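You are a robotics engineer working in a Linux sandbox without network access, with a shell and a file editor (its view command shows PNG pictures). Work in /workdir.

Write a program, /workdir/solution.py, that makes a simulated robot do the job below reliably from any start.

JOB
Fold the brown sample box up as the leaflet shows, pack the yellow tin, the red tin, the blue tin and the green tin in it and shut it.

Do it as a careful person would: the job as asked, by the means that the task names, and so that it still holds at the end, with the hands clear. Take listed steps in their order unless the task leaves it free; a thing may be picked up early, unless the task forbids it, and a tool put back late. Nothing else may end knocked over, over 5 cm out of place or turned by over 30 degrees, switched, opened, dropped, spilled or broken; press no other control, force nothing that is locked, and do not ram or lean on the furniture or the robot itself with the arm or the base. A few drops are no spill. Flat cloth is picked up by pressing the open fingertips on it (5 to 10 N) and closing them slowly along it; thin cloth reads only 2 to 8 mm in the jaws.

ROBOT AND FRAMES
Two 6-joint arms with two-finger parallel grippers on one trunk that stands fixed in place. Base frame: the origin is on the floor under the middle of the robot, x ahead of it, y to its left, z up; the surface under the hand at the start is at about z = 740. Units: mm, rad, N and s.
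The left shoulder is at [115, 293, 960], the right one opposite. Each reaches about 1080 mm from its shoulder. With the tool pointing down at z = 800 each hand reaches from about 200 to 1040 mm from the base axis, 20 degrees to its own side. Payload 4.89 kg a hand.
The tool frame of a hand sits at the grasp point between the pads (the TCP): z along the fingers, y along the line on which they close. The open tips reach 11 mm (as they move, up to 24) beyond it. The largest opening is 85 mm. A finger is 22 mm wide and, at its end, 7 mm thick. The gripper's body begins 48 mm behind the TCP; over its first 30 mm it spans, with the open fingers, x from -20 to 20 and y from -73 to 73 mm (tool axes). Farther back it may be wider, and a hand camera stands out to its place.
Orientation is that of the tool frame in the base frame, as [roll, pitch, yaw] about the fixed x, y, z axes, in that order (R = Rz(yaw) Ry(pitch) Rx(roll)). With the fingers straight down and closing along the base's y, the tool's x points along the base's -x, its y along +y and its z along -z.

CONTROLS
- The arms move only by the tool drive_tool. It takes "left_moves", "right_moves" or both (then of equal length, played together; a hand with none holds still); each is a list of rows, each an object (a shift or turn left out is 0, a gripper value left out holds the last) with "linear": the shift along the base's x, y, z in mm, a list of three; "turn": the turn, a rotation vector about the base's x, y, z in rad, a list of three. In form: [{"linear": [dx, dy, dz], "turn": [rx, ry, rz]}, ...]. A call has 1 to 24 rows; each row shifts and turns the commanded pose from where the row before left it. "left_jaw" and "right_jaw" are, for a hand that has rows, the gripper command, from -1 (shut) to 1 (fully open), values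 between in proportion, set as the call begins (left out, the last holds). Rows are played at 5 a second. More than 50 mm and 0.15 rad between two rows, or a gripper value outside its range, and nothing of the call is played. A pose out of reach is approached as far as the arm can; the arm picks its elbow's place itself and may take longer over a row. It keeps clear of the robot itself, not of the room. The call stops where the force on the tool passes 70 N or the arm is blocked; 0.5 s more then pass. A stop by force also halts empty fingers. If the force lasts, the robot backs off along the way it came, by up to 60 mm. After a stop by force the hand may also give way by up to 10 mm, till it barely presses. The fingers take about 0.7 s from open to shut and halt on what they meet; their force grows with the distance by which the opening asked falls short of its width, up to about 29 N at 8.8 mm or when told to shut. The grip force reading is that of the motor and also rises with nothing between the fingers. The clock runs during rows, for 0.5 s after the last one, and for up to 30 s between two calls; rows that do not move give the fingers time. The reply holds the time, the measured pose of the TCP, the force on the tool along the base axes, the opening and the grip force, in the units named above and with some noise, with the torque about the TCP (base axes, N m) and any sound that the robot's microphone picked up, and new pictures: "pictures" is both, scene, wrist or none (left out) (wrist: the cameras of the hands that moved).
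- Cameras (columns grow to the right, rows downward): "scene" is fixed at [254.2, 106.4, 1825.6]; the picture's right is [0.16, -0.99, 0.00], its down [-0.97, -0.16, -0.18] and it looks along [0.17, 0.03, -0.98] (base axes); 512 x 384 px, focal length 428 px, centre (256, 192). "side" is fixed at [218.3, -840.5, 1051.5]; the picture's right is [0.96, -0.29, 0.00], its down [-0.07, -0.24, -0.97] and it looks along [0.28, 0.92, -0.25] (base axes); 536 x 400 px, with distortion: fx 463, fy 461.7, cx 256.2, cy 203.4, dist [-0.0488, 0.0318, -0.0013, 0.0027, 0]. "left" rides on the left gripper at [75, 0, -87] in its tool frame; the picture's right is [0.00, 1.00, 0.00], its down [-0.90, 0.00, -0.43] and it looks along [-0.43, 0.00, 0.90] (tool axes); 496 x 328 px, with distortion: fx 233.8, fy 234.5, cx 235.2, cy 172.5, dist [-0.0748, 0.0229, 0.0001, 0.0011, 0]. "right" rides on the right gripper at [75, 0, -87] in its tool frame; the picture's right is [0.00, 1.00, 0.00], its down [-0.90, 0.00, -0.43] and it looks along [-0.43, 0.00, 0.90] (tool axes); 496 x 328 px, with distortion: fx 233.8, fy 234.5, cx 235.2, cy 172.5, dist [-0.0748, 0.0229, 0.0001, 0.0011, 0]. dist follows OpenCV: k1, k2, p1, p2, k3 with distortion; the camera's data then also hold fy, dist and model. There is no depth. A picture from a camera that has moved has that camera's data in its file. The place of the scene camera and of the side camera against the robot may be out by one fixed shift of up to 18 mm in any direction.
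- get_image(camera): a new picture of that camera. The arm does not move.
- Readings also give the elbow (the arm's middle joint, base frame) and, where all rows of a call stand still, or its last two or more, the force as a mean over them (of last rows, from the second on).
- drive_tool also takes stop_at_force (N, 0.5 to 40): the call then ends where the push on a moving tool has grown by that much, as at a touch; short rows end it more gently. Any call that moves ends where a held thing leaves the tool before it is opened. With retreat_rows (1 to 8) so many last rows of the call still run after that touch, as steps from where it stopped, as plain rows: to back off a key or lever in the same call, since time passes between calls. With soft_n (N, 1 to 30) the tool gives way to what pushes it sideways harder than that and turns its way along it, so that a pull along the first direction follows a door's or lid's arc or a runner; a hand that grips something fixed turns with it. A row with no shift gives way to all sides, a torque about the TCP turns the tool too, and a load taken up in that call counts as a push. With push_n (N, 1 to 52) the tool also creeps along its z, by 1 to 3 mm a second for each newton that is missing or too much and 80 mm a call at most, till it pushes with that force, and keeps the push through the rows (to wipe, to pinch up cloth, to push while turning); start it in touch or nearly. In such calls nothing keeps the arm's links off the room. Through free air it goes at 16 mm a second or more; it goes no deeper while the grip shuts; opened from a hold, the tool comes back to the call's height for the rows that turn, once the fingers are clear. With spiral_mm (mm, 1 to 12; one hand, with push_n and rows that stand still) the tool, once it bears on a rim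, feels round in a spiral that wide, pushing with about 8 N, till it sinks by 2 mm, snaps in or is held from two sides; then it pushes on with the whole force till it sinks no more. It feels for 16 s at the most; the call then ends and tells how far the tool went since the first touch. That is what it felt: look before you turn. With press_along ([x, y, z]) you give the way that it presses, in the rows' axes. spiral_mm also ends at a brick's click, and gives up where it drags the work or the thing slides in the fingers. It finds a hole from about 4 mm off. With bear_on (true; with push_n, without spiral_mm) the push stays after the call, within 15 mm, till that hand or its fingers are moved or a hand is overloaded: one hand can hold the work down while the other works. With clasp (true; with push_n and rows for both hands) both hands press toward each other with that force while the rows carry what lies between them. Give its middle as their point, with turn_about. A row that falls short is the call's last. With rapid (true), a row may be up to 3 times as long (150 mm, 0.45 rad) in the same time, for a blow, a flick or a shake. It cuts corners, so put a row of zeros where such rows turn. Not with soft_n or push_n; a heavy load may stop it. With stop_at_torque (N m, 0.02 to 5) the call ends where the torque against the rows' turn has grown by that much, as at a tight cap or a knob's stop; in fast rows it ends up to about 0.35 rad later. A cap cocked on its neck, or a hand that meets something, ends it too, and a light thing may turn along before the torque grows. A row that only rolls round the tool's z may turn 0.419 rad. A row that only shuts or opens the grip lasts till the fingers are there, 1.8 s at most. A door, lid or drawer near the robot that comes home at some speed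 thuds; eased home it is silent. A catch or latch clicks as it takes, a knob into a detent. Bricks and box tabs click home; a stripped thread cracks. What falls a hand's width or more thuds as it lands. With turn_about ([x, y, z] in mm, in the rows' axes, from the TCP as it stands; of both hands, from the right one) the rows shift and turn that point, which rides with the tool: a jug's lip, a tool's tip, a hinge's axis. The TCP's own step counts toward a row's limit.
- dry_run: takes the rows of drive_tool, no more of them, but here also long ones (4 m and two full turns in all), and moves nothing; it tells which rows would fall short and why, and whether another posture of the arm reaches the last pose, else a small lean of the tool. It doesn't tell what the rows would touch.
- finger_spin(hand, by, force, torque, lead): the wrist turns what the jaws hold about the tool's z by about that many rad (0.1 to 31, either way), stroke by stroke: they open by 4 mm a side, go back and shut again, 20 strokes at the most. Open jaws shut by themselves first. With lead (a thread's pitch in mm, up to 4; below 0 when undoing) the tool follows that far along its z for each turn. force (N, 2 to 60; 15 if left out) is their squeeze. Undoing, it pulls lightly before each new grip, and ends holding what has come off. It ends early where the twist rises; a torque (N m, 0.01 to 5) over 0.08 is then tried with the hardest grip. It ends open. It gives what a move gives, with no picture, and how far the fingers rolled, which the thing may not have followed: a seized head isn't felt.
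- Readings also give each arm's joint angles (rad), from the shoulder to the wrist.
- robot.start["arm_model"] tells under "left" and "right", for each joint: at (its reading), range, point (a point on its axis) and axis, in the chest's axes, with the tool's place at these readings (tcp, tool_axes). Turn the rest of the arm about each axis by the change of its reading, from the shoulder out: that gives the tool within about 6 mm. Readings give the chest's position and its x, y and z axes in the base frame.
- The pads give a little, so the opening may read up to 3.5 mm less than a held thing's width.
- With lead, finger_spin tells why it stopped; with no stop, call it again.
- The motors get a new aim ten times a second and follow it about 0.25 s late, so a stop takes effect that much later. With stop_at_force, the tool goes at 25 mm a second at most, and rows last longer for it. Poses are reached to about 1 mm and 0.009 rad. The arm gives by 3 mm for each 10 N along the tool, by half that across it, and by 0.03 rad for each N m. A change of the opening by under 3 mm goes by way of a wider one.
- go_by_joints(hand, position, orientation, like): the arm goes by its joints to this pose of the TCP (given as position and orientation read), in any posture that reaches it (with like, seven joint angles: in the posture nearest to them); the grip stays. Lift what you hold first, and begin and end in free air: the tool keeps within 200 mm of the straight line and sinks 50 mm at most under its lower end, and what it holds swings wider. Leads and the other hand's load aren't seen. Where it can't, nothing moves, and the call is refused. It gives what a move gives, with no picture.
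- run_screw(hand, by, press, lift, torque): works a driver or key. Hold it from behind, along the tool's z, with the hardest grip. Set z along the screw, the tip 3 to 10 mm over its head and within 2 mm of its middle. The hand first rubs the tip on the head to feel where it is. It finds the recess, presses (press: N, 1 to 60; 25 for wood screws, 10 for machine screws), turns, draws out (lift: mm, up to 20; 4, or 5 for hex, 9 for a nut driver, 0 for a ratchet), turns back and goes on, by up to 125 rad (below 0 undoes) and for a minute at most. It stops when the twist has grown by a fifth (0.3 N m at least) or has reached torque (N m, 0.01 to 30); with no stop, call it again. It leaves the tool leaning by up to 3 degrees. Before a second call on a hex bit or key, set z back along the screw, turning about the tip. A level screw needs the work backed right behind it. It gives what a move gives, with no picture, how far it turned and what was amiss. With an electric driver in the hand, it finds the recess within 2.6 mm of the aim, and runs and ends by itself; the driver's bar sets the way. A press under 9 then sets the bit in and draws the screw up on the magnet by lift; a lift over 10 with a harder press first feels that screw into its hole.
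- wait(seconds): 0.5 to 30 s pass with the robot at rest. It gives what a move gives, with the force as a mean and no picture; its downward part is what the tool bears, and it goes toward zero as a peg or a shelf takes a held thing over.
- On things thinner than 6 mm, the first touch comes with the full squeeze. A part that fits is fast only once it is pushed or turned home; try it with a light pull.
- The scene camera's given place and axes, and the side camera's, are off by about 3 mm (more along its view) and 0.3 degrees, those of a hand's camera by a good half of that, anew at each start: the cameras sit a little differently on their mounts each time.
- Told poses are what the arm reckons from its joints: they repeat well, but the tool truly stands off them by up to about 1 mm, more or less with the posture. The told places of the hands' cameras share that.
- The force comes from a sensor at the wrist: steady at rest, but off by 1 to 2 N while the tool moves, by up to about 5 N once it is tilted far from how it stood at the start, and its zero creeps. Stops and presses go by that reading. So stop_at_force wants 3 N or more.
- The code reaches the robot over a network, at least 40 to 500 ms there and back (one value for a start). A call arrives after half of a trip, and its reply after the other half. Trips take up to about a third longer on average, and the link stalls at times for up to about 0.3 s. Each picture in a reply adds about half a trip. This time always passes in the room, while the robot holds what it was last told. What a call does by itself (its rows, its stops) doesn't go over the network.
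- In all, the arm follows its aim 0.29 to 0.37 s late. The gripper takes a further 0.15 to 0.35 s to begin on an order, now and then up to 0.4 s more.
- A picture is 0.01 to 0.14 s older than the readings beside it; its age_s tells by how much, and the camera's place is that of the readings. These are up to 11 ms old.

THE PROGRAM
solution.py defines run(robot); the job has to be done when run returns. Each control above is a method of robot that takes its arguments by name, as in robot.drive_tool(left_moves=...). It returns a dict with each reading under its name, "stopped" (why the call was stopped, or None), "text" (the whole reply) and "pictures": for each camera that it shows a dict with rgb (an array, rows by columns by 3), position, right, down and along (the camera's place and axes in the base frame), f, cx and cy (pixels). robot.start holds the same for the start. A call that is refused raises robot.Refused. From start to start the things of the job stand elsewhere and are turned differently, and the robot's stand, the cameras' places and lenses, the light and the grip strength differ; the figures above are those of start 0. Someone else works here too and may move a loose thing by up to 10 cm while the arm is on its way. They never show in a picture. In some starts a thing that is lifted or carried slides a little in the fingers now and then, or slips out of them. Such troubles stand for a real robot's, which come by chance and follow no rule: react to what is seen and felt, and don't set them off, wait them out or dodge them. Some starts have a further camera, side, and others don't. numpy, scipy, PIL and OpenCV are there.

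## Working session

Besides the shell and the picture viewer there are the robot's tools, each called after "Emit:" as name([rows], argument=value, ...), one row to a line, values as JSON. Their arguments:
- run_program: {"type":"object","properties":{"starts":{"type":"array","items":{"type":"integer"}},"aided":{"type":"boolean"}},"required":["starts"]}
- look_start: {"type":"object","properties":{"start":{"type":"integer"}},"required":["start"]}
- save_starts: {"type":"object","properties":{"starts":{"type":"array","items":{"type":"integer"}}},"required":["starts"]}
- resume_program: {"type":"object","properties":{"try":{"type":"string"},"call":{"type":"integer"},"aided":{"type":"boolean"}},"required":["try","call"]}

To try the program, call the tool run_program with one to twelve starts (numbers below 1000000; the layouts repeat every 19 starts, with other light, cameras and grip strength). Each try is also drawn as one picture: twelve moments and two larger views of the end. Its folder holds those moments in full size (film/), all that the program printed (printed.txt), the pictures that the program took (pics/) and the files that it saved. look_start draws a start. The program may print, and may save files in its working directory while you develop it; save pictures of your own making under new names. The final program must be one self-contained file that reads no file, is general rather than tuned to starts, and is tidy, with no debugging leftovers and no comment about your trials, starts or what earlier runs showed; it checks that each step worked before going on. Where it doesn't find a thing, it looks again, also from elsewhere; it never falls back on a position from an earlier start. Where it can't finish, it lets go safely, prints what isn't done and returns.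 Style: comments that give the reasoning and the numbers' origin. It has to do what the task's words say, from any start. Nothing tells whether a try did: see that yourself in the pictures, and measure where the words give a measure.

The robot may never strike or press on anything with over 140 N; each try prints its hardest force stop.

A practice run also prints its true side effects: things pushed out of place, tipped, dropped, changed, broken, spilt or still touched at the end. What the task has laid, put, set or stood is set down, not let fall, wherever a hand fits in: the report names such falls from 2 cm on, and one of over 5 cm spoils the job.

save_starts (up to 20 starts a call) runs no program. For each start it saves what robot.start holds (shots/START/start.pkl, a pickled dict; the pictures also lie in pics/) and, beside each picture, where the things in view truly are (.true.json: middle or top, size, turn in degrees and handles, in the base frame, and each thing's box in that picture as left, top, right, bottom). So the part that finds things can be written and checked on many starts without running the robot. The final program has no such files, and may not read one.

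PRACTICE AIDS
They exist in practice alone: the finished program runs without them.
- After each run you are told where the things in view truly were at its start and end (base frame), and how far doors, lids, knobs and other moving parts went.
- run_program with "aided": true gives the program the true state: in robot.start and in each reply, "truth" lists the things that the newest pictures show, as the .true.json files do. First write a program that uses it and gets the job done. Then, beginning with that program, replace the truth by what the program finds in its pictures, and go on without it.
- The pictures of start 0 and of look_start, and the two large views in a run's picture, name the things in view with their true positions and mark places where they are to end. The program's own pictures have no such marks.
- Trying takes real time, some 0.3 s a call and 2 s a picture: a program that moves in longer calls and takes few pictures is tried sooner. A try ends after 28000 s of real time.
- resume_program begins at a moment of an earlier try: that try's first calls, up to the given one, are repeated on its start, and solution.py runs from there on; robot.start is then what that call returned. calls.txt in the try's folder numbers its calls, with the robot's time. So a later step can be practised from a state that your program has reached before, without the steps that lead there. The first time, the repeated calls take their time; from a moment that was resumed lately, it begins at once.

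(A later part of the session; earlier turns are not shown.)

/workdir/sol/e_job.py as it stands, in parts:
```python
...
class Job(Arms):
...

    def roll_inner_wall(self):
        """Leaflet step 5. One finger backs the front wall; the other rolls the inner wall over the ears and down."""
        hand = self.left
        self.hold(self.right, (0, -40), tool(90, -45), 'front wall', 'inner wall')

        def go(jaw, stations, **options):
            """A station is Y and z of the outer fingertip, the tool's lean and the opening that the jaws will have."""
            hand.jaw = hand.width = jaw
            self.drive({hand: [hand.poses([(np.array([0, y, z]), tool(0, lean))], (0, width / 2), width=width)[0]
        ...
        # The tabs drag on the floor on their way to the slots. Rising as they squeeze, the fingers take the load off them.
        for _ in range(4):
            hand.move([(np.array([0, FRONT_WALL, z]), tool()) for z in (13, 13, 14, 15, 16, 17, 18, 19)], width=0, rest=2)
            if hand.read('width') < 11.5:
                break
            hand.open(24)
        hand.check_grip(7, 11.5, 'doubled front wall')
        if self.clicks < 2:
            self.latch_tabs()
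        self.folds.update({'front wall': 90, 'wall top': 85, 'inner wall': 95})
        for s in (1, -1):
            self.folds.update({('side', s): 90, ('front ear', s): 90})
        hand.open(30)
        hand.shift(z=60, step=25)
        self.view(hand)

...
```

Emit:
run_program(starts=[1,15,21,26,29,33,36,38], aided=true)

```text
start 1: the program ran to its end; ended at 415 s after 175 calls; force stops 0; side effects: sample box flap is still touched; picture: runs/032_start1/film.png
truly, at the start (base frame, mm): brown sample box middle [547.0, -184.0, 741.0], turned 149.0 degrees; yellow tin middle [632.0, 115.0, 754.0], turned 82.0 degrees; brown sample box inside top [547.0, -186.0, 743.0], turned 149.0 degrees; red tin middle [567.0, 85.0, 754.0], turned 96.0 degrees; blue tin middle [496.0, 87.0, 754.0], turned 110.0 degrees; green tin middle [432.0, 58.0, 754.0], turned 124.0 degrees; checked towel middle [776.0, 143.0, 760.0], its own corners [[819.0, 24.0, 741.0], [868.0, 79.0, 741.0], [669.0, 241.0, 743.0], [787.0, 135.0, 785.0]], 22% lying open; brown sample box back wall middle [500.0, -264.0, 741.0], turned to -0.0 degrees (shut 90.0, open 0.0); brown sample box left back ear middle [595.0, -320.0, 741.0], turned to 0.0 degrees (shut 90.0, open 0.0); brown sample box left side middle [643.0, -240.0, 741.0], turned to 0.0 degrees (shut 90.0, open 0.0); sample tray middle [532.0, 86.0, 744.0], turned 102.0 degrees; brown sample box lid middle [455.0, -340.0, 741.0], turned to 0.0 degrees (shut 90.0, open 0.0); brown sample box left lid wing middle [540.0, -394.0, 741.0], turned to 0.0 degrees (shut 90.0, open 0.0); brown sample box front wall middle [595.0, -104.0, 741.0], turned to -0.0 degrees (shut 90.0, open 0.0); brown sample box right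 back ear middle [405.0, -208.0, 741.0], turned to 0.0 degrees (shut 90.0, open 0.0); brown sample box left front ear middle [691.0, -158.0, 741.0], turned to -0.0 degrees (shut 90.0, open 0.0)
truly, at the end (base frame, mm): brown sample box middle [431.0, -190.0, 743.0], turned 100.0 degrees; yellow tin middle [632.0, 115.0, 754.0], turned 82.0 degrees; brown sample box inside top [429.0, -191.0, 744.0], turned 100.0 degrees; red tin middle [567.0, 85.0, 754.0], turned 96.0 degrees; blue tin middle [496.0, 87.0, 754.0], turned 110.0 degrees; green tin middle [432.0, 58.0, 754.0], turned 124.0 degrees; sample tray middle [532.0, 86.0, 744.0], turned 102.0 degrees; brown sample box left side middle [447.0, -278.0, 768.0], turned to 84.1 degrees (shut 90.0, open 0.0); brown sample box right side middle [415.0, -102.0, 766.0], turned to 83.1 degrees (shut 90.0, open 0.0); brown sample box right front ear middle [486.0, -119.0, 769.0], turned to 88.0 degrees (shut 90.0, open 0.0); brown sample box left back ear middle [356.0, -295.0, 768.0], turned to -0.5 degrees (shut 90.0, open 0.0); brown sample box left front ear middle [507.0, -237.0, 770.0], turned to 88.4 degrees (shut 90.0, open 0.0); brown sample box inner wall middle [508.0, -176.0, 796.0], turned to 69.9 degrees (shut 90.0, open 0.0); brown sample box right back ear middle [324.0, -119.0, 767.0], turned to -0.5 degrees (shut 90.0, open 0.0); brown sample box front wall middle [514.0, -175.0, 761.0], turned to 50.9 degrees (shut 90.0, open 0.0); brown sample box left lid wing middle [268.0, -322.0, 741.0], turned to 0.3 degrees (shut 90.0, open 0.0)
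truly, parts that move: brown sample box back wall turns from 90 (shut) to 0 (open) degrees: -0 at the start, -0.9 to 1.5 on the way, -0.9 at the end; brown sample box left back ear turns from 90 (shut) to 0 (open) degrees: 0 at the start, -14 to 0.4 on the way, -0.5 at the end; brown sample box left side turns from 90 (shut) to 0 (open) degrees: 0 at the start, 0 to 141.3 on the way, 84.1 at the end; brown sample box lid turns from 90 (shut) to 0 (open) degrees: 0 at the start, -0.2 to 0.3 on the way, -0.2 at the end; brown sample box left lid wing turns from 90 (shut) to 0 (open) degrees: 0 at the start, 0 to 0.3 on the way, 0.3 at the end; brown sample box front wall turns from 90 (shut) to 0 (open) degrees: -0 at the start, -0.1 to 91.9 on the way, 50.9 at the end; brown sample box right back ear turns from 90 (shut) to 0 (open) degrees: 0 at the start, -10.6 to 0.1 on the way, -0.5 at the end; brown sample box left front ear turns from 90 (shut) to 0 (open) degrees: -0 at the start, -14 to 160.8 on the way, 88.4 at the end
Trying to roll the inner wall over: the tabs have not clicked into their slots
Trying to roll the inner wall over: the box is not seen where it was
Trying to roll the inner wall over: out of reach
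Trying to roll the inner wall over: out of reach
Not done: roll the inner wall over

start 15: the program ran to its end; ended at 555 s after 261 calls; force stops 0; side effects: none; picture: runs/032_start15/film.png
truly, at the start (base frame, mm): brown sample box middle [391.0, -80.0, 741.0], turned -151.0 degrees; yellow tin middle [250.0, 252.0, 754.0], turned -109.0 degrees; brown sample box inside top [392.0, -82.0, 743.0], turned -151.0 degrees; red tin middle [319.0, 269.0, 754.0], turned -95.0 degrees; blue tin middle [388.0, 254.0, 754.0], turned -81.0 degrees; green tin middle [457.0, 271.0, 754.0], turned -67.0 degrees; sample box leaflet middle [761.0, -119.0, 873.0], turned -102.0 degrees; brown sample box left back ear middle [533.0, -109.0, 741.0], turned to 0.0 degrees (shut 90.0, open 0.0); brown sample box left lid wing middle [567.0, -194.0, 741.0], turned to 0.0 degrees (shut 90.0, open 0.0); brown sample box left side middle [488.0, -27.0, 741.0], turned to 0.0 degrees (shut 90.0, open 0.0); brown sample box back wall middle [436.0, -162.0, 741.0], turned to -0.0 degrees (shut 90.0, open 0.0); brown sample box lid middle [478.0, -239.0, 741.0], turned to -0.0 degrees (shut 90.0, open 0.0); sample tray middle [354.0, 261.0, 744.0], turned -89.0 degrees; brown sample box left front ear middle [443.0, 56.0, 741.0], turned to -0.0 degrees (shut 90.0, open 0.0); checked towel middle [676.0, 243.0, 760.0], its own corners [[719.0, 124.0, 741.0], [768.0, 179.0, 741.0], [569.0, 341.0, 743.0], [687.0, 235.0, 785.0]], 22% lying open; brown sample box lid flap middle [518.0, -313.0, 741.0], turned to 0.0 degrees (shut 90.0, open 0.0)
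truly, at the end (base frame, mm): brown sample box middle [406.0, -78.0, 785.0], turned -174.0 degrees; yellow tin middle [250.0, 252.0, 754.0], turned -109.0 degrees; brown sample box inside top [407.0, -81.0, 785.0], turned -174.0 degrees; red tin middle [319.0, 269.0, 754.0], turned -95.0 degrees; blue tin middle [388.0, 254.0, 754.0], turned -81.0 degrees; green tin middle [457.0, 271.0, 754.0], turned -67.0 degrees; brown sample box lid flap middle [433.0, -326.0, 742.0], turned to 0.2 degrees (shut 90.0, open 0.0); brown sample box lid middle [424.0, -244.0, 742.0], turned to -0.0 degrees (shut 90.0, open 0.0); brown sample box left lid wing middle [524.0, -236.0, 742.0], turned to 0.3 degrees (shut 90.0, open 0.0); sample tray middle [354.0, 261.0, 744.0], turned -89.0 degrees; brown sample box left back ear middle [472.0, -138.0, 762.0], turned to 88.5 degrees (shut 90.0, open 0.0); brown sample box right lid wing middle [325.0, -257.0, 742.0], turned to 0.3 degrees (shut 90.0, open 0.0); brown sample box back wall middle [415.0, -156.0, 741.0], turned to 38.7 degrees (shut 90.0, open 0.0); brown sample box front wall middle [402.0, -40.0, 847.0], turned to 89.5 degrees (shut 90.0, open 0.0); brown sample box inner wall middle [403.0, -46.0, 844.0], turned to 98.7 degrees (shut 90.0, open 0.0); brown sample box right back ear middle [354.0, -151.0, 762.0], turned to 88.9 degrees (shut 90.0, open 0.0)
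truly, parts that move: brown sample box left back ear turns from 90 (shut) to 0 (open) degrees: 0 at the start, -12 to 158.5 on the way, 88.5 at the end; brown sample box left lid wing turns from 90 (shut) to 0 (open) degrees: 0 at the start, 0 to 0.3 on the way, 0.3 at the end; brown sample box left side turns from 90 (shut) to 0 (open) degrees: 0 at the start, 0 to 140.3 on the way, 90.4 at the end; brown sample box back wall turns from 90 (shut) to 0 (open) degrees: -0 at the start, -0.7 to 90.6 on the way, 38.7 at the end; brown sample box lid turns from 90 (shut) to 0 (open) degrees: -0 at the start, -0.2 to 0.3 on the way, -0 at the end; brown sample box left front ear turns from 90 (shut) to 0 (open) degrees: -0 at the start, -12 to 161.2 on the way, 89.6 at the end; brown sample box lid flap turns from 90 (shut) to 0 (open) degrees: 0 at the start, 0 to 0.2 on the way, 0.2 at the end; brown sample box right lid wing turns from 90 (shut) to 0 (open) degrees: 0 at the start, 0 to 0.3 on the way, 0.3 at the end
Trying to fold the near wing in: out of reach
Trying to fold the near wing in: out of reach
Trying to fold the near wing in: out of reach
Trying to fold the near wing in: out of reach
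Not done: fold the near wing in

start 21: the program ran to its end; ended at 620 s after 265 calls; force stops 0; side effects: none; picture: runs/032_start21/film.png
truly, at the start (base frame, mm): brown sample box middle [352.0, -148.0, 741.0], turned -34.0 degrees; yellow tin middle [527.0, 253.0, 754.0], turned 67.0 degrees; brown sample box inside top [353.0, -146.0, 743.0], turned -34.0 degrees; red tin middle [457.0, 240.0, 754.0], turned 81.0 degrees; blue tin middle [389.0, 260.0, 754.0], turned 95.0 degrees; green tin middle [319.0, 248.0, 754.0], turned 109.0 degrees; sample box leaflet middle [690.0, -124.0, 873.0], turned -89.0 degrees; brown sample box right back ear middle [495.0, -133.0, 741.0], turned to 0.0 degrees (shut 90.0, open 0.0); brown sample box right lid wing middle [538.0, -51.0, 741.0], turned to 0.0 degrees (shut 90.0, open 0.0); brown sample box right side middle [443.0, -210.0, 741.0], turned to 0.0 degrees (shut 90.0, open 0.0); brown sample box back wall middle [404.0, -70.0, 741.0], turned to -0.0 degrees (shut 90.0, open 0.0); brown sample box lid middle [453.0, 3.0, 741.0], turned to 0.0 degrees (shut 90.0, open 0.0); brown sample box lid flap middle [500.0, 72.0, 741.0], turned to 0.0 degrees (shut 90.0, open 0.0); checked towel middle [676.0, 243.0, 760.0], its own corners [[719.0, 124.0, 741.0], [768.0, 179.0, 741.0], [569.0, 341.0, 743.0], [687.0, 235.0, 785.0]], 22% lying open; brown sample box right front ear middle [390.0, -288.0, 741.0], turned to -0.0 degrees (shut 90.0, open 0.0); brown sample box left lid wing middle [372.0, 61.0, 741.0], turned to 0.0 degrees (shut 90.0, open 0.0)
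truly, at the end (base frame, mm): brown sample box middle [398.0, -69.0, 785.0], turned -175.0 degrees; yellow tin middle [527.0, 253.0, 754.0], turned 67.0 degrees; brown sample box inside top [398.0, -72.0, 785.0], turned -175.0 degrees; red tin middle [457.0, 240.0, 754.0], turned 81.0 degrees; blue tin middle [389.0, 260.0, 754.0], turned 95.0 degrees; green tin middle [319.0, 248.0, 754.0], turned 109.0 degrees; brown sample box lid flap middle [421.0, -317.0, 742.0], turned to 0.2 degrees (shut 90.0, open 0.0); sample tray middle [423.0, 250.0, 744.0], turned 87.0 degrees; brown sample box left lid wing middle [513.0, -228.0, 742.0], turned to 0.3 degrees (shut 90.0, open 0.0); brown sample box lid middle [413.0, -234.0, 742.0], turned to -0.0 degrees (shut 90.0, open 0.0); brown sample box left back ear middle [464.0, -130.0, 762.0], turned to 89.1 degrees (shut 90.0, open 0.0); brown sample box right lid wing middle [314.0, -247.0, 742.0], turned to 0.4 degrees (shut 90.0, open 0.0); brown sample box back wall middle [405.0, -147.0, 741.0], turned to 39.5 degrees (shut 90.0, open 0.0); brown sample box front wall middle [394.0, -32.0, 848.0], turned to 89.5 degrees (shut 90.0, open 0.0); brown sample box left side middle [486.0, -77.0, 804.0], turned to 89.5 degrees (shut 90.0, open 0.0); brown sample box inner wall middle [395.0, -38.0, 845.0], turned to 99.2 degrees (shut 90.0, open 0.0)
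truly, parts that move: brown sample box right back ear turns from 90 (shut) to 0 (open) degrees: 0 at the start, -17.9 to 158.7 on the way, 89.3 at the end; brown sample box right lid wing turns from 90 (shut) to 0 (open) degrees: 0 at the start, 0 to 0.4 on the way, 0.4 at the end; brown sample box right side turns from 90 (shut) to 0 (open) degrees: 0 at the start, 0 to 142.5 on the way, 89.7 at the end; brown sample box back wall turns from 90 (shut) to 0 (open) degrees: -0 at the start, -1.3 to 91 on the way, 39.5 at the end; brown sample box lid turns from 90 (shut) to 0 (open) degrees: 0 at the start, -0.3 to 0.1 on the way, -0 at the end; brown sample box lid flap turns from 90 (shut) to 0 (open) degrees: 0 at the start, 0 to 0.2 on the way, 0.2 at the end; brown sample box right front ear turns from 90 (shut) to 0 (open) degrees: -0 at the start, -18 to 160.8 on the way, 89.6 at the end; brown sample box left lid wing turns from 90 (shut) to 0 (open) degrees: 0 at the start, 0 to 0.3 on the way, 0.3 at the end
Trying to fold the near wing in: out of reach
Trying to fold the near wing in: out of reach
Trying to fold the near wing in: out of reach
Trying to fold the near wing in: out of reach
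Not done: fold the near wing in

start 26: the program ran to its end; ended at 446 s after 209 calls; force stops 0; side effects: none; picture: runs/032_start26/film.png
truly, at the start (base frame, mm): brown sample box middle [417.0, -208.0, 741.0], turned 152.0 degrees; yellow tin middle [373.0, 172.0, 754.0], turned -122.0 degrees; brown sample box inside top [416.0, -209.0, 743.0], turned 152.0 degrees; red tin middle [444.0, 174.0, 754.0], turned -108.0 degrees; blue tin middle [508.0, 144.0, 754.0], turned -94.0 degrees; green tin middle [579.0, 145.0, 754.0], turned -80.0 degrees; brown sample box left front ear middle [559.0, -175.0, 741.0], turned to -0.0 degrees (shut 90.0, open 0.0); brown sample box left side middle [515.0, -259.0, 741.0], turned to -0.0 degrees (shut 90.0, open 0.0); sample tray middle [476.0, 159.0, 744.0], turned -102.0 degrees; brown sample box front wall middle [460.0, -125.0, 741.0], turned to -0.0 degrees (shut 90.0, open 0.0); brown sample box wall top middle [473.0, -101.0, 741.0], turned to -0.0 degrees (shut 90.0, open 0.0); sample box leaflet middle [846.0, -217.0, 873.0], turned -108.0 degrees; checked towel middle [776.0, 143.0, 760.0], its own corners [[819.0, 24.0, 741.0], [868.0, 79.0, 741.0], [669.0, 241.0, 743.0], [787.0, 135.0, 785.0]], 22% lying open; brown sample box inner wall middle [486.0, -77.0, 741.0], turned to -0.0 degrees (shut 90.0, open 0.0); brown sample box left back ear middle [472.0, -341.0, 741.0], turned to 0.0 degrees (shut 90.0, open 0.0); brown sample box back wall middle [374.0, -290.0, 741.0], turned to -0.0 degrees (shut 90.0, open 0.0)
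truly, at the end (base frame, mm): brown sample box middle [507.0, -211.0, 741.0], turned 169.0 degrees; yellow tin middle [373.0, 172.0, 754.0], turned -122.0 degrees; brown sample box inside top [507.0, -213.0, 743.0], turned 169.0 degrees; red tin middle [444.0, 174.0, 754.0], turned -108.0 degrees; blue tin middle [508.0, 144.0, 754.0], turned -94.0 degrees; green tin middle [579.0, 145.0, 754.0], turned -80.0 degrees; brown sample box lid flap middle [457.0, -471.0, 742.0], turned to -0.0 degrees (shut 90.0, open 0.0); sample tray middle [476.0, 159.0, 744.0], turned -102.0 degrees; brown sample box lid middle [473.0, -389.0, 742.0], turned to -0.1 degrees (shut 90.0, open 0.0); brown sample box left lid wing middle [570.0, -411.0, 742.0], turned to 0.0 degrees (shut 90.0, open 0.0); brown sample box right lid wing middle [374.0, -373.0, 742.0], turned to 0.0 degrees (shut 90.0, open 0.0); brown sample box left back ear middle [578.0, -320.0, 765.0], turned to -0.6 degrees (shut 90.0, open 0.0); brown sample box right back ear middle [398.0, -284.0, 765.0], turned to -9.8 degrees (shut 90.0, open 0.0); brown sample box back wall middle [489.0, -303.0, 742.0], turned to 0.0 degrees (shut 90.0, open 0.0); yellow t-shirt middle [761.0, -580.0, 775.0], its own corners (two of the hem, then the upper outer ends) [[842.0, -585.0, 742.0], [766.0, -603.0, 741.0], [745.0, -482.0, 741.0], [822.0, -653.0, 743.0]], the middle of its top edge [669.0, -527.0, 742.0], 17% lying open; blue sieve middle [585.0, -777.0, 755.0], turned -120.0 degrees
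truly, parts that move: brown sample box left front ear turns from 90 (shut) to 0 (open) degrees: -0 at the start, -12.3 to 160.6 on the way, 89.2 at the end; brown sample box left side turns from 90 (shut) to 0 (open) degrees: -0 at the start, -0 to 140.4 on the way, 83.2 at the end; brown sample box front wall turns from 90 (shut) to 0 (open) degrees: -0 at the start, -0.1 to 87.5 on the way, 43.4 at the end; brown sample box wall top turns from 90 (shut) to 0 (open) degrees: -0 at the start, -0 to 17.9 on the way, 5.1 at the end; brown sample box inner wall turns from 90 (shut) to 0 (open) degrees: -0 at the start, -0 to 29.2 on the way, 11.2 at the end; brown sample box left back ear turns from 90 (shut) to 0 (open) degrees: 0 at the start, -12.2 to 0 on the way, -0.6 at the end; brown sample box back wall turns from 90 (shut) to 0 (open) degrees: -0 at the start, -0 to 2.1 on the way, 0 at the end; brown sample box left lid wing turns from 90 (shut) to 0 (open) degrees: 0 at the start, 0 to 0 on the way, 0 at the end
Trying to fold the second side up: the side does not stand upright
Trying to fold the front wall up: the box is not seen where it was
Trying to fold the front wall up: the box is not seen where it was
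Trying to fold the front wall up: the box is not seen where it was
Trying to fold the front wall up: the box is not seen where it was
Not done: fold the front wall up

start 29: the program ran to its end; ended at 764 s after 375 calls; force stops 1, the hardest at 83 N; side effects: none; picture: runs/032_start29/film.png
truly, at the start (base frame, mm): brown sample box middle [425.0, -120.0, 741.0], turned -148.0 degrees; yellow tin middle [304.0, 288.0, 754.0], turned -116.0 degrees; brown sample box inside top [426.0, -122.0, 743.0], turned -148.0 degrees; red tin middle [374.0, 297.0, 754.0], turned -102.0 degrees; blue tin middle [442.0, 275.0, 754.0], turned -88.0 degrees; green tin middle [512.0, 284.0, 754.0], turned -73.0 degrees; brown sample box left side middle [519.0, -62.0, 741.0], turned to 0.0 degrees (shut 90.0, open 0.0); brown sample box left back ear middle [568.0, -141.0, 741.0], turned to 0.0 degrees (shut 90.0, open 0.0); brown sample box left front ear middle [469.0, 19.0, 741.0], turned to -0.0 degrees (shut 90.0, open 0.0); sample box leaflet middle [775.0, -135.0, 873.0], turned -79.0 degrees; sample tray middle [408.0, 286.0, 744.0], turned -95.0 degrees; brown sample box back wall middle [474.0, -200.0, 741.0], turned to -0.0 degrees (shut 90.0, open 0.0); brown sample box front wall middle [376.0, -41.0, 741.0], turned to -0.0 degrees (shut 90.0, open 0.0); brown sample box left lid wing middle [607.0, -225.0, 741.0], turned to 0.0 degrees (shut 90.0, open 0.0); brown sample box wall top middle [362.0, -17.0, 741.0], turned to -0.0 degrees (shut 90.0, open 0.0); brown sample box inner wall middle [348.0, 6.0, 741.0], turned to 0.0 degrees (shut 90.0, open 0.0)
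truly, at the end (base frame, mm): brown sample box middle [454.0, -66.0, 741.0], turned -173.0 degrees; yellow tin middle [480.0, -68.0, 753.0], turned 109.0 degrees; brown sample box inside top [454.0, -67.0, 743.0], turned -173.0 degrees; red tin middle [374.0, 297.0, 754.0], turned -102.0 degrees; blue tin middle [442.0, 275.0, 754.0], turned -88.0 degrees; green tin middle [512.0, 284.0, 754.0], turned -74.0 degrees; brown sample box lid flap middle [478.0, -272.0, 867.0], turned to 59.4 degrees (shut 90.0, open 0.0); brown sample box lid middle [472.0, -223.0, 809.0], turned to -0.5 degrees (shut 90.0, open 0.0); brown sample box right lid wing middle [392.0, -224.0, 825.0], turned to 97.4 degrees (shut 90.0, open 0.0); brown sample box left lid wing middle [550.0, -205.0, 825.0], turned to 97.5 degrees (shut 90.0, open 0.0); sample tray middle [408.0, 286.0, 744.0], turned -96.0 degrees; brown sample box wall top middle [442.0, 35.0, 781.0], turned to 41.5 degrees (shut 90.0, open 0.0); brown sample box back wall middle [464.0, -153.0, 756.0], turned to 37.5 degrees (shut 90.0, open 0.0); brown sample box inner wall middle [445.0, 12.0, 792.0], turned to 70.2 degrees (shut 90.0, open 0.0); brown sample box right back ear middle [400.0, -139.0, 768.0], turned to 88.7 degrees (shut 90.0, open 0.0); brown sample box left back ear middle [524.0, -126.0, 768.0], turned to 85.2 degrees (shut 90.0, open 0.0)
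truly, parts that move: brown sample box left side turns from 90 (shut) to 0 (open) degrees: 0 at the start, 0 to 141 on the way, 83.6 at the end; brown sample box left back ear turns from 90 (shut) to 0 (open) degrees: 0 at the start, -13.4 to 158.2 on the way, 85.2 at the end; brown sample box left front ear turns from 90 (shut) to 0 (open) degrees: -0 at the start, -13.5 to 160.4 on the way, 87.4 at the end; brown sample box back wall turns from 90 (shut) to 0 (open) degrees: -0 at the start, -0.8 to 90.7 on the way, 37.5 at the end; brown sample box front wall turns from 90 (shut) to 0 (open) degrees: -0 at the start, -0.1 to 92 on the way, 48.6 at the end; brown sample box left lid wing turns from 90 (shut) to 0 (open) degrees: 0 at the start, 0 to 172 on the way, 97.5 at the end; brown sample box wall top turns from 90 (shut) to 0 (open) degrees: -0 at the start, -0 to 79.9 on the way, 41.5 at the end; brown sample box inner wall turns from 90 (shut) to 0 (open) degrees: 0 at the start, 0 to 121.2 on the way, 70.2 at the end
Trying to set the tray down: the tray does not stay on its floor
Trying to set the tray down: stopped in row 9 (left hand): the force on the tool passed its limit at 83 N (the readings are from after the stop); the commanded pose is now the measured one
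Trying to pack the yellow tin: the yellow tin does not stand in its place in the box
Trying to pack the yellow tin: the yellow tin does not stand in its place in the box
Trying to pack the yellow tin: the yellow tin is not where it was seen
Trying to pack the yellow tin: the yellow tin is not where it was seen
Not done: pack the yellow tin

start 33: the program ran to its end; ended at 432 s after 197 calls; force stops 0; side effects: none; picture: runs/032_start33/film.png
truly, at the start (base frame, mm): brown sample box middle [392.0, -167.0, 741.0], turned 159.0 degrees; yellow tin middle [462.0, 201.0, 754.0], turned 73.0 degrees; brown sample box inside top [391.0, -168.0, 743.0], turned 159.0 degrees; red tin middle [394.0, 182.0, 754.0], turned 87.0 degrees; blue tin middle [324.0, 194.0, 754.0], turned 101.0 degrees; green tin middle [256.0, 175.0, 754.0], turned 115.0 degrees; sample box leaflet middle [703.0, -215.0, 873.0], turned -92.0 degrees; brown sample box left front ear middle [529.0, -117.0, 741.0], turned to -0.0 degrees (shut 90.0, open 0.0); brown sample box left side middle [495.0, -206.0, 741.0], turned to 0.0 degrees (shut 90.0, open 0.0); brown sample box front wall middle [425.0, -79.0, 741.0], turned to -0.0 degrees (shut 90.0, open 0.0); brown sample box wall top middle [434.0, -54.0, 741.0], turned to -0.0 degrees (shut 90.0, open 0.0); brown sample box left back ear middle [462.0, -292.0, 741.0], turned to 0.0 degrees (shut 90.0, open 0.0); brown sample box inner wall middle [444.0, -29.0, 741.0], turned to 0.0 degrees (shut 90.0, open 0.0); checked towel middle [676.0, 143.0, 760.0], its own corners [[719.0, 24.0, 741.0], [768.0, 79.0, 741.0], [569.0, 241.0, 743.0], [687.0, 135.0, 785.0]], 22% lying open; brown sample box back wall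 middle [358.0, -254.0, 741.0], turned to -0.0 degrees (shut 90.0, open 0.0); brown sample box left lid wing middle [420.0, -374.0, 741.0], turned to 0.0 degrees (shut 90.0, open 0.0)
truly, at the end (base frame, mm): brown sample box middle [457.0, 86.0, 754.0], turned 92.0 degrees; yellow tin middle [462.0, 201.0, 754.0], turned 73.0 degrees; brown sample box inside top [456.0, 85.0, 756.0], turned 92.0 degrees; red tin middle [394.0, 182.0, 754.0], turned 87.0 degrees; blue tin middle [324.0, 194.0, 754.0], turned 101.0 degrees; brown sample box right side middle [455.0, 172.0, 789.0], turned to 82.4 degrees (shut 90.0, open 0.0); brown sample box right front ear middle [523.0, 145.0, 788.0], turned to 88.0 degrees (shut 90.0, open 0.0); brown sample box right back ear middle [362.0, 168.0, 791.0], turned to -0.7 degrees (shut 90.0, open 0.0); brown sample box inner wall middle [538.0, 82.0, 806.0], turned to 69.9 degrees (shut 90.0, open 0.0); yellow t-shirt middle [661.0, -580.0, 775.0], its own corners (two of the hem, then the upper outer ends) [[742.0, -584.0, 742.0], [666.0, -603.0, 741.0], [645.0, -481.0, 741.0], [722.0, -653.0, 743.0]], the middle of its top edge [570.0, -527.0, 742.0], 17% lying open; sample tray middle [359.0, 188.0, 744.0], turned 93.0 degrees; brown sample box front wall middle [542.0, 87.0, 770.0], turned to 50.1 degrees (shut 90.0, open 0.0); brown sample box right lid wing middle [270.0, 177.0, 769.0], turned to 0.4 degrees (shut 90.0, open 0.0); brown sample box back wall middle [364.0, 82.0, 756.0], turned to -0.6 degrees (shut 90.0, open 0.0); brown sample box left front ear middle [527.0, 25.0, 772.0], turned to 88.3 degrees (shut 90.0, open 0.0); checked towel middle [676.0, 143.0, 760.0], its own corners [[719.0, 24.0, 741.0], [768.0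, 79.0, 741.0], [569.0, 241.0, 743.0], [687.0, 135.0, 785.0]], 22% lying open
truly, parts that move: brown sample box left front ear turns from 90 (shut) to 0 (open) degrees: -0 at the start, -13.8 to 160 on the way, 88.3 at the end; brown sample box left side turns from 90 (shut) to 0 (open) degrees: 0 at the start, 0 to 141.2 on the way, 84 at the end; brown sample box front wall turns from 90 (shut) to 0 (open) degrees: -0 at the start, -0.1 to 92.1 on the way, 50.1 at the end; brown sample box wall top turns from 90 (shut) to 0 (open) degrees: -0 at the start, -0 to 61.4 on the way, 34.2 at the end; brown sample box left back ear turns from 90 (shut) to 0 (open) degrees: 0 at the start, -13.8 to 0 on the way, -0.6 at the end; brown sample box inner wall turns from 90 (shut) to 0 (open) degrees: 0 at the start, 0 to 121.2 on the way, 69.9 at the end; brown sample box back wall turns from 90 (shut) to 0 (open) degrees: -0 at the start, -6.5 to 1.8 on the way, -0.6 at the end; brown sample box left lid wing turns from 90 (shut) to 0 (open) degrees: 0 at the start, 0 to 0 on the way, 0 at the end
Trying to roll the inner wall over: the tabs have not clicked into their slots
Trying to roll the inner wall over: the box is not seen where it was
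Trying to roll the inner wall over: the box is not seen where it was
Trying to roll the inner wall over: the box is not seen where it was
Not done: roll the inner wall over

start 36: the program ran to its end; ended at 1098 s after 454 calls; force stops 0; side effects: none; picture: runs/032_start36/film.png
truly, at the start (base frame, mm): brown sample box middle [489.0, -264.0, 741.0], turned 164.0 degrees; yellow tin middle [610.0, 207.0, 754.0], turned 66.0 degrees; brown sample box inside top [488.0, -266.0, 743.0], turned 164.0 degrees; red tin middle [540.0, 195.0, 754.0], turned 80.0 degrees; blue tin middle [472.0, 215.0, 754.0], turned 94.0 degrees; green tin middle [402.0, 204.0, 754.0], turned 108.0 degrees; brown sample box left front ear middle [621.0, -204.0, 741.0], turned to -0.0 degrees (shut 90.0, open 0.0); sample tray middle [506.0, 205.0, 744.0], turned 86.0 degrees; brown sample box wall top middle [523.0, -148.0, 741.0], turned to -0.0 degrees (shut 90.0, open 0.0); brown sample box front wall middle [515.0, -174.0, 741.0], turned to -0.0 degrees (shut 90.0, open 0.0); brown sample box inner wall middle [530.0, -122.0, 741.0], turned to -0.0 degrees (shut 90.0, open 0.0); brown sample box left side middle [595.0, -295.0, 741.0], turned to -0.0 degrees (shut 90.0, open 0.0); brown sample box right front ear middle [409.0, -142.0, 741.0], turned to -0.0 degrees (shut 90.0, open 0.0); brown sample box left back ear middle [569.0, -384.0, 741.0], turned to 0.0 degrees (shut 90.0, open 0.0); brown sample box back wall middle [463.0, -354.0, 741.0], turned to -0.0 degrees (shut 90.0, open 0.0); brown sample box right side middle [382.0, -233.0, 741.0], turned to 0.0 degrees (shut 90.0, open 0.0)
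truly, at the end (base frame, mm): brown sample box middle [526.0, -110.0, 741.0], turned -175.0 degrees; brown sample box left lid wing middle [605.0, -108.0, 772.0], turned to 98.1 degrees (shut 90.0, open 0.0); brown sample box left side middle [612.0, -103.0, 766.0], turned to 89.4 degrees (shut 90.0, open 0.0); brown sample box wall top middle [520.0, -45.0, 791.0], turned to 73.8 degrees (shut 90.0, open 0.0); sample tray middle [506.0, 205.0, 744.0], turned 86.0 degrees; brown sample box lid middle [526.0, -117.0, 790.0], turned to 91.9 degrees (shut 90.0, open 0.0); brown sample box lid flap middle [521.0, -52.0, 771.0], turned to 86.5 degrees (shut 90.0, open 0.0); brown sample box inner wall middle [520.0, -48.0, 768.0], turned to 106.2 degrees (shut 90.0, open 0.0); brown sample box front wall middle [520.0, -41.0, 766.0], turned to 89.8 degrees (shut 90.0, open 0.0); brown sample box back wall middle [532.0, -180.0, 766.0], turned to 87.3 degrees (shut 90.0, open 0.0); sample box leaflet middle [915.0, -174.0, 873.0], turned -99.0 degrees; brown sample box right side middle [439.0, -118.0, 766.0], turned to 89.1 degrees (shut 90.0, open 0.0); checked towel middle [826.0, 193.0, 760.0], its own corners [[869.0, 74.0, 741.0], [918.0, 129.0, 741.0], [719.0, 291.0, 743.0], [837.0, 185.0, 785.0]], 22% lying open
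truly, parts that move: brown sample box left front ear turns from 90 (shut) to 0 (open) degrees: -0 at the start, -11.7 to 160.4 on the way, 89.6 at the end; brown sample box wall top turns from 90 (shut) to 0 (open) degrees: -0 at the start, -0 to 81.2 on the way, 73.8 at the end; brown sample box front wall turns from 90 (shut) to 0 (open) degrees: -0 at the start, -0.1 to 92.2 on the way, 89.8 at the end; brown sample box inner wall turns from 90 (shut) to 0 (open) degrees: -0 at the start, -0 to 125.2 on the way, 106.2 at the end; brown sample box left side turns from 90 (shut) to 0 (open) degrees: -0 at the start, -0 to 140.1 on the way, 89.4 at the end; brown sample box right front ear turns from 90 (shut) to 0 (open) degrees: -0 at the start, -8.4 to 160.9 on the way, 89.6 at the end; brown sample box left back ear turns from 90 (shut) to 0 (open) degrees: 0 at the start, -11.6 to 159 on the way, 89.4 at the end; brown sample box back wall turns from 90 (shut) to 0 (open) degrees: -0 at the start, -0.7 to 90.7 on the way, 87.3 at the end
Trying to shut the lid: the lid is not shut
Trying to shut the lid: the lid is not shut
Trying to shut the lid: the lid is not shut
Trying to shut the lid: the lid is not shut
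Letting go: out of reach
Not done: shut the lid

start 38: the program ran to its end; ended at 444 s after 187 calls; force stops 0; side effects: none; picture: runs/032_start38/film.png
truly, at the start (base frame, mm): brown sample box middle [468.0, -100.0, 741.0], turned 173.0 degrees; yellow tin middle [343.0, 262.0, 754.0], turned -122.0 degrees; brown sample box inside top [468.0, -101.0, 743.0], turned 173.0 degrees; red tin middle [413.0, 264.0, 754.0], turned -108.0 degrees; blue tin middle [478.0, 234.0, 754.0], turned -94.0 degrees; green tin middle [548.0, 235.0, 754.0], turned -80.0 degrees; brown sample box left side middle [578.0, -113.0, 741.0], turned to 0.0 degrees (shut 90.0, open 0.0); sample box leaflet middle [805.0, -105.0, 873.0], turned -83.0 degrees; brown sample box left front ear middle [590.0, -19.0, 741.0], turned to -0.0 degrees (shut 90.0, open 0.0); brown sample box left back ear middle [566.0, -205.0, 741.0], turned to 0.0 degrees (shut 90.0, open 0.0); brown sample box front wall middle [480.0, -7.0, 741.0], turned to -0.0 degrees (shut 90.0, open 0.0); brown sample box wall top middle [483.0, 20.0, 741.0], turned to -0.0 degrees (shut 90.0, open 0.0); brown sample box back wall middle [457.0, -192.0, 741.0], turned to -0.0 degrees (shut 90.0, open 0.0); brown sample box inner wall middle [487.0, 47.0, 741.0], turned to 0.0 degrees (shut 90.0, open 0.0); brown sample box left lid wing middle [544.0, -295.0, 741.0], turned to 0.0 degrees (shut 90.0, open 0.0); brown sample box right side middle [358.0, -86.0, 741.0], turned to 0.0 degrees (shut 90.0, open 0.0)
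truly, at the end (base frame, mm): brown sample box middle [432.0, 164.0, 759.0], turned 138.0 degrees; yellow tin middle [343.0, 262.0, 754.0], turned -122.0 degrees; brown sample box inside top [431.0, 163.0, 760.0], turned 138.0 degrees; red tin middle [413.0, 263.0, 754.0], turned -108.0 degrees; green tin middle [548.0, 235.0, 754.0], turned -80.0 degrees; brown sample box inner wall middle [481.0, 216.0, 820.0], turned to 70.1 degrees (shut 90.0, open 0.0); brown sample box wall top middle [496.0, 234.0, 810.0], turned to 35.8 degrees (shut 90.0, open 0.0); brown sample box right front ear middle [430.0, 251.0, 795.0], turned to 88.3 degrees (shut 90.0, open 0.0); brown sample box front wall middle [487.0, 225.0, 786.0], turned to 51.5 degrees (shut 90.0, open 0.0); brown sample box left front ear middle [520.0, 171.0, 791.0], turned to 88.3 degrees (shut 90.0, open 0.0); brown sample box right side middle [364.0, 222.0, 786.0], turned to 82.9 degrees (shut 90.0, open 0.0); sample tray middle [446.0, 249.0, 744.0], turned -102.0 degrees; brown sample box left side middle [497.0, 102.0, 780.0], turned to 83.4 degrees (shut 90.0, open 0.0); brown sample box right back ear middle [302.0, 154.0, 776.0], turned to -0.6 degrees (shut 90.0, open 0.0); blue sieve middle [535.0, -677.0, 755.0], turned -120.0 degrees; brown sample box back wall middle [369.0, 96.0, 750.0], turned to 1.9 degrees (shut 90.0, open 0.0)
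truly, parts that move: brown sample box left side turns from 90 (shut) to 0 (open) degrees: 0 at the start, 0 to 140.2 on the way, 83.4 at the end; brown sample box left front ear turns from 90 (shut) to 0 (open) degrees: -0 at the start, -11.8 to 160.7 on the way, 88.3 at the end; brown sample box left back ear turns from 90 (shut) to 0 (open) degrees: 0 at the start, -11.7 to 0.2 on the way, -0.6 at the end; brown sample box front wall turns from 90 (shut) to 0 (open) degrees: -0 at the start, -0.1 to 91.9 on the way, 51.5 at the end; brown sample box wall top turns from 90 (shut) to 0 (open) degrees: -0 at the start, -0 to 64 on the way, 35.8 at the end; brown sample box back wall turns from 90 (shut) to 0 (open) degrees: -0 at the start, -1 to 2.1 on the way, 1.9 at the end; brown sample box inner wall turns from 90 (shut) to 0 (open) degrees: 0 at the start, 0 to 124.6 on the way, 70.1 at the end; brown sample box left lid wing turns from 90 (shut) to 0 (open) degrees: 0 at the start, 0 to 1 on the way, 1 at the end
Trying to roll the inner wall over: the tabs have not clicked into their slots
Trying to roll the inner wall over: the box is not seen where it was
Letting go: the box is not to be seen
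Trying to roll the inner wall over: the box is not seen where it was
Trying to roll the inner wall over: the box is not seen where it was
Not done: roll the inner wall over
```

```bash
cd /workdir; f(){ ./lg 32 $1 7 7 | sed -E 's/ t[0-9]+ / /; s/\/_run_code//; s/roll_inner_wall/roll/g; s/latch_tabs/latch/g' | grep -v "travel\|stand_by" | cut -c1-140; }; f 38 | head -24; echo; f 29 | tail -n +5| head -20; echo; f 15 | tail -n +5 | head -18
```

```text
== 7 roll the inner wall over (call 115, t 294)
#117 roll:939 |l [0.4 175.6 75.9] F[1 0 0] w59.9 o[-1 -1 32] 
#118 roll:940 |l [0.2 61.5 54.5] F[2 3 1] w59.9 o[-1 -1 31] 
#119 roll:941 |l [0.2 59.8 49.2] F[2 -1 6] w46.6 o[0 -1 31] 
#120 roll:942 |l [0.4 55.6 42.2] F[-2 2 8] w34.4 o[0 -2 34] 
#121 roll:943 |l [0.9 53.7 29.8] F[-4 4 16] w38.1 o[0 -2 34] 
#122 roll:944 |l [0.3 58.7 16.8] F[-2 0 -2] w24.4 o[-1 -2 34] left-tool 
#123 roll:944 |l [0.4 58.7 17.2] F[0 0 -2] w24.4 o[-1 -2 35] left-tool 
#124 roll:944 |l [0.4 58.4 17.2] F[0 3 4] w24.4 o[0 -2 35] 
#125 roll:948 |l [0.2 65.6 13.2] F[2 4 0] w9.2 o[0 -2 32] left-tool 
#126 roll:948 |l [0.2 65.5 15.3] F[3 2 -8] w9.2 o[-2 -2 35] 
#127 latch:966/roll |l [-0.1 65.8 13.2] F[1 6 -4] w9.2 o[-1 -2 31] 
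#128 lift_off:543/latch |r [-1.4 -40.1 24.4] F[0 0 -1] w25.2 
#129 latch:968/roll |r [-0.2 -80.3 89.8] F[0 0 -1] w0.0 
#130 latch:969/roll |r [56 64.2 76.1] F[4 1 -1] w0.0 
#131 touch:529/latch |r [56.2 64.2 57.7] F[-1 0 2] w0.0 touch 
#132 latch:971/roll |r [56.1 64.3 57.4] F[-2 -1 12] w0.0 
#133 latch:973/roll |r [56.2 64.1 57.3] F[-3 1 18] w0.0 
#134 latch:973/roll |r [56.2 64.4 57.3] F[-3 -1 23] w0.0 
#135 latch:973/roll |r [56.2 64.3 57.1] F[-5 0 30] w0.0 
#136 latch:973/roll |r [56.2 64.5 57] F[-3 -1 32] w0.0 
#137 latch:973/roll |r [56.2 64.4 56.8] F[-4 0 37] w0.0 
#138 latch:974/roll |r [109.6 -80.4 89.5] F[0 0 1] w0.0 
!! Trying to roll the inner wall over: the tabs have not clicked into their slots

#129 roll:941 |l [-0 58.8 48] F[0 -2 5] w47.5 o[0 -1 29] 
#130 roll:942 |l [0.2 56.5 44.8] F[1 2 4] w32.8 o[1 3 27] left-tool 
#131 roll:942 |l [1.1 54.2 40.1] F[0 2 6] w34.8 o[-1 -1 28] 
#132 roll:943 |l [0.7 53.3 23.5] F[2 3 6] w35.2 o[-1 -1 29] 
#133 roll:944 |l [0.6 58.4 17.4] F[-1 2 8] w25.3 o[-1 -1 29] 
#134 roll:948 |l [0.4 66.1 14.9] F[4 0 -6] w9.2 o[-1 -2 30] 
#135 latch:966/roll |l [0.4 66.2 13] F[1 2 -1] w9.2 o[-1 -2 29] 
#136 lift_off:543/latch |r [-0.6 -39.8 25.8] F[0 0 -1] w24.9 
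#137 latch:968/roll |r [-0.3 -80.5 89.5] F[0 -1 -1] w0.0 
#138 latch:969/roll |r [55 64 75.8] F[-4 -1 0] w0.0 
#139 touch:529/latch |r [55.8 63.3 57.6] F[-1 0 1] w0.0 touch 
#140 latch:971/roll |r [55.8 63.3 57.3] F[-2 -1 11] w0.0 
#141 latch:973/roll |r [55.8 63.4 57.2] F[-1 -2 17] w0.0 
#142 latch:973/roll |r [55.9 63.5 57.1] F[-3 -2 22] w0.0 
#143 latch:973/roll |r [56.2 63.6 56.7] F[-3 -3 28] w0.0 
#144 latch:973/roll |r [56.2 63.6 56.6] F[-3 -3 30] w0.0 
#145 latch:973/roll |r [56.2 63.3 55.2] F[-4 -5 33] w0.0 heard: click, click
#146 latch:974/roll |r [109.5 -80.3 89.6] F[0 0 -1] w0.0 
#148 open:492/roll |l [-0.1 65.1 13.8] F[0 0 0] w29.7 
#149 roll:959 |l [-0.2 65.4 74] F[0 -1 -1] w29.7 

#130 roll:942 |l [1 55.2 42.5] F[-2 0 10] w34.7 o[-1 -2 31] 
#131 roll:943 |l [0 52.6 23.3] F[0 -1 3] w34.4 o[-1 -1 32] 
#132 roll:944 |l [0.1 58.6 17.4] F[2 -1 0] w23.6 o[-2 -1 32] left-tool 
#133 roll:944 |l [-0.2 58.2 14.8] F[-2 -1 0] w24.8 o[-1 -2 32] 
#134 roll:948 |l [0.2 65.6 16.6] F[-1 3 -6] w9.2 o[-2 0 32] 
#135 latch:966/roll |l [0.3 65.8 15.6] F[0 2 3] w9.2 o[-2 0 32] 
#136 lift_off:543/latch |r [-2.1 -39.6 24.2] F[0 0 -2] w24.8 
#137 latch:968/roll |r [0.8 -79.7 90.2] F[0 -1 -1] w0.0 
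#138 latch:969/roll |r [57.5 64.1 76.2] F[0 -2 -1] w0.0 
#139 touch:529/latch |r [56.8 64.2 56] F[-1 0 1] w0.0 touch 
#140 latch:971/roll |r [56.9 64.2 55.9] F[-2 0 12] w0.0 
#141 latch:973/roll |r [57 64.3 55.7] F[-4 -1 18] w0.0 
#142 latch:973/roll |r [57 64.2 55.3] F[-5 -1 24] w0.0 
#143 latch:973/roll |r [57.3 64.2 54.8] F[-6 -2 27] w0.0 heard: click, click
#144 latch:974/roll |r [110.2 -80.3 89.5] F[-1 0 0] w0.0 
#146 open:492/roll |l [0.5 65.6 16.2] F[0 0 -1] w30.4 
#147 roll:959 |l [0.5 65.8 76.2] F[-1 0 -1] w30.4 
 L #149 left (410.9 -79.8 0.7) gap 1.3 n126 0.98 | T err [0.1 -1.2] 0 tilt 0; S+ 89 S- 89 fe+ 90 fe- 90 FW 90 WT 80 IW 99
```

```bash
cd /workdir && f(){ ./lg 32 $1 7 7 | sed -E 's/ t[0-9]+ / /; s/\/_run_code//; s/roll_inner_wall/roll/g; s/latch_tabs/latch/g' | grep -v "travel\|stand_by" | cut -c1-150; }; for s in 21 36 1 33; do echo "-- $s"; f $s | grep -E "latch:97[13]|touch|:948|:943|click|^ L" | head -12; done; f 29 | tail -2;  ./lg 32 29 8 8 | grep "^ L\|pinch" | cut -c1-150; for s in 1 15 21 29 33 36 38; do ./lg 32 $s 6 6 | grep "^ L" | tail -1| cut -c1-150; done
```

```text
-- 21
#131 roll:943 |l [-0.2 52.8 24] F[-1 -1 4] w34.3 o[0 0 32] 
#133 roll:948 |l [-0.7 65.3 17.4] F[-2 0 -3] w9.1 o[-1 0 33] 
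#139 touch:529/latch |r [56.2 64.3 56.5] F[-1 0 1] w0.0 touch 
#140 latch:971/roll |r [56.3 64.4 56.3] F[-2 -1 12] w0.0 
#141 latch:973/roll |r [56.4 64.5 56.2] F[-3 -1 19] w0.0 
#142 latch:973/roll |r [56.5 64.5 56.2] F[-4 -2 25] w0.0 
#143 latch:973/roll |r [56.5 64.3 55.5] F[-3 -2 27] w0.0 
#144 latch:973/roll |r [56.7 64.2 55.3] F[-6 -2 34] w0.0 heard: click, click
 L #150 left (399.5 -144.5 4.3) gap 1.3 n123 1.00 | T err [0.4 -1.6] 1 tilt 0; S+ 89 S- 89 fe+ 90 fe- 90 FW 90 WT 80 IW 99
-- 36
#133 roll:943 |l [1.2 52.6 30.5] F[2 2 16] w40.3 o[-1 -1 30] 
#135 roll:948 |l [-0.2 61.7 15.8] F[0 4 0] w15.4 o[-2 -2 31] left-tool 
#136 roll:948 |l [-0.3 64.6 16.6] F[1 3 -6] w9.3 o[-2 0 32] 
#141 touch:529/latch |r [56.3 62.9 57.3] F[-1 0 1] w0.0 touch 
#142 latch:971/roll |r [56.3 62.9 57.2] F[-3 0 11] w0.0 
#143 latch:973/roll |r [56.4 62.9 57.1] F[-3 0 17] w0.0 
#144 latch:973/roll |r [56.5 63 57] F[-4 0 22] w0.0 
#145 latch:973/roll |r [56.6 63.2 56.9] F[-5 0 28] w0.0 
#146 latch:973/roll |r [57 63.5 56.8] F[-5 0 31] w0.0 
#147 latch:973/roll |r [56.9 62.9 55] F[-4 -3 32] w0.0 
#148 latch:973/roll |r [57 62.8 54.9] F[-4 -2 39] w0.0 heard: click, click
 L #154 left (554.3 -210.8 9.8) gap 2.1 n127 1.00 | T err [1.5 -1.4] 0 tilt 0; S+ 89 S- 89 fe+ 90 fe- 90 FW 90 WT 80 IW 100
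-- 1
#130 roll:943 |l [0.3 54.3 31.3] F[0 7 19] w36.9 o[0 -2 29] 
#133 roll:948 |l [-0.2 65.8 17.4] F[-2 -1 -7] w9.3 o[-1 -1 28] 
#138 touch:529/latch |r [56.3 63.7 57.2] F[0 0 1] w0.0 touch 
#139 latch:971/roll |r [56.4 63.8 57.1] F[-2 0 12] w0.0 
#140 latch:973/roll |r [56.3 63.7 56.9] F[-3 0 18] w0.0 
#141 latch:973/roll |r [56.4 63.8 56.8] F[-4 -1 24] w0.0 
#142 latch:973/roll |r [56.5 63.9 56.8] F[-5 -1 29] w0.0 
#143 latch:973/roll |r [56.6 63.8 56.8] F[-6 -1 36] w0.0 
!! Trying to roll the inner wall over: the tabs have not clicked into their slots
 L #154 left (384.6 -186.3 14.7) gap 150.0 n111 0.73 BAD FW=65~1 IW=29~12 | T err [66.1 -15] -96 tilt 25; S+ 88 S- 88 fe+ 89 fe- 89 FW 87 WT 45 IW 99
 L #157 left (462.6 -166.4 9.3) gap 102.5 n42 0.20 BAD FW=58~9 IW=0~16 | T err [18.9 -19.3] -91 tilt 43; S+ 88 S- 88 fe+ 89 fe- 89 FW 86 WT 43 IW 96
-- 33
#132 roll:943 |l [-0 54.8 35] F[1 3 4] w35.2 o[0 2 30] left-tool 
#133 roll:943 |l [0.8 53.5 26.9] F[-1 9 13] w36.0 o[-1 -2 30] 
#135 roll:948 |l [0.6 66.8 15.3] F[2 3 0] w9.2 o[-2 -2 30] 
#140 touch:529/latch |r [56.3 64.5 57.5] F[1 0 1] w0.0 touch 
#141 latch:971/roll |r [56.3 64.6 57.2] F[-2 0 12] w0.0 
#142 latch:973/roll |r [56.4 64.7 57.1] F[-2 -1 18] w0.0 
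#143 latch:973/roll |r [56.5 64.4 57.1] F[-3 1 25] w0.0 
#144 latch:973/roll |r [56.6 64.6 56.8] F[-5 -1 31] w0.0 
#145 latch:973/roll |r [56.6 64.4 56.7] F[-4 0 34] w0.0 
#146 latch:973/roll |r [56.7 64.5 56.7] F[-5 0 40] w0.0 
!! Trying to roll the inner wall over: the tabs have not clicked into their slots
 L #157 left (301.7 -89.7 9.0) gap 147.0 n120 0.74 BAD FW=64~2 IW=30~17 | T err [62.7 -11.8] -95 tilt 25; S+ 88 S- 88 fe+ 89 fe- 89 FW 88 WT 46 IW 105
#149 roll:959 |l [-0.2 65.4 74] F[0 -1 -1] w29.7 
 L #151 left (452.6 -117.5 -9.8) gap 1.4 n127 0.99 | T err [0.3 0.6] -0 tilt 0; S+ 89 S- 89 fe+ 90 fe- 90 FW 90 WT 78 IW 101
 L #154 left (452.2 -117.4 -9.7) gap 0.6 n178 1.00 | T err [0.7 0.6] -0 tilt 0; S+ 89 S- 89 fe+ 90 fe- 90 FW 90 WT 78 IW 101
#156 t340 pinch:497/take_wall |l [-0.6 65.3 14.1] F[0 0 0] w9.7 
 L #161 left (454.9 -119.8 5.4) gap 1.2 n179 1.00 | T err [1.2 0.7] -0 tilt 0; S+ 89 S- 89 fe+ 90 fe- 90 FW 90 WT 77 IW 102
 L #124 left (503.6 -257.3 10.3) gap 2.1 n144 1.00 FW=44~0 | T err [0.5 0.2] -0 tilt 0; S+ 84 S- 83 fe+ 89 FW 44 WT 6 IW 10
 L #125 left (410.9 -81.2 0.7) gap 0.9 n145 1.00 FW=43~0 | T err [-0.9 -0.8] 0 tilt 0; S+ 83 S- 84 fe+ 89 FW 43 WT 6 IW 11 be- -5 BW 1
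 L #125 left (398.9 -145.2 4.5) gap 1.4 n141 1.00 FW=43~0 | T err [0 -0.8] 0 tilt 0; S+ 83 S- 84 fe+ 89 FW 45 WT 4 IW 12 be- -6
 L #124 left (453.4 -117.1 -9.9) gap 0.7 n145 1.00 FW=43~0 | T err [-0.6 1] -0 tilt 0; S+ 84 S- 84 fe- 89 FW 44 WT 6 IW 11
 L #125 left (410.0 -171.4 4.7) gap 0.6 n143 1.00 FW=43~0 | T err [0.2 2.4] 0 tilt 0; S+ 84 S- 82 fe- 89 FW 44 WT 5 IW 12 be- -1 BW 1
 L #127 left (553.1 -210.0 9.5) gap 0.8 n137 0.96 FW=44~0 | T err [1.7 -1.3] 0 tilt 0; S+ 83 S- 82 fe- 89 FW 45 WT 3 IW 13
 L #115 left (468.6 -100.2 -7.3) gap 0.8 n146 1.00 FW=43~0 | T err [1.3 0.3] 0 tilt 0; S+ 83 S- 82 fe- 90 FW 45 WT 4 IW 12
```

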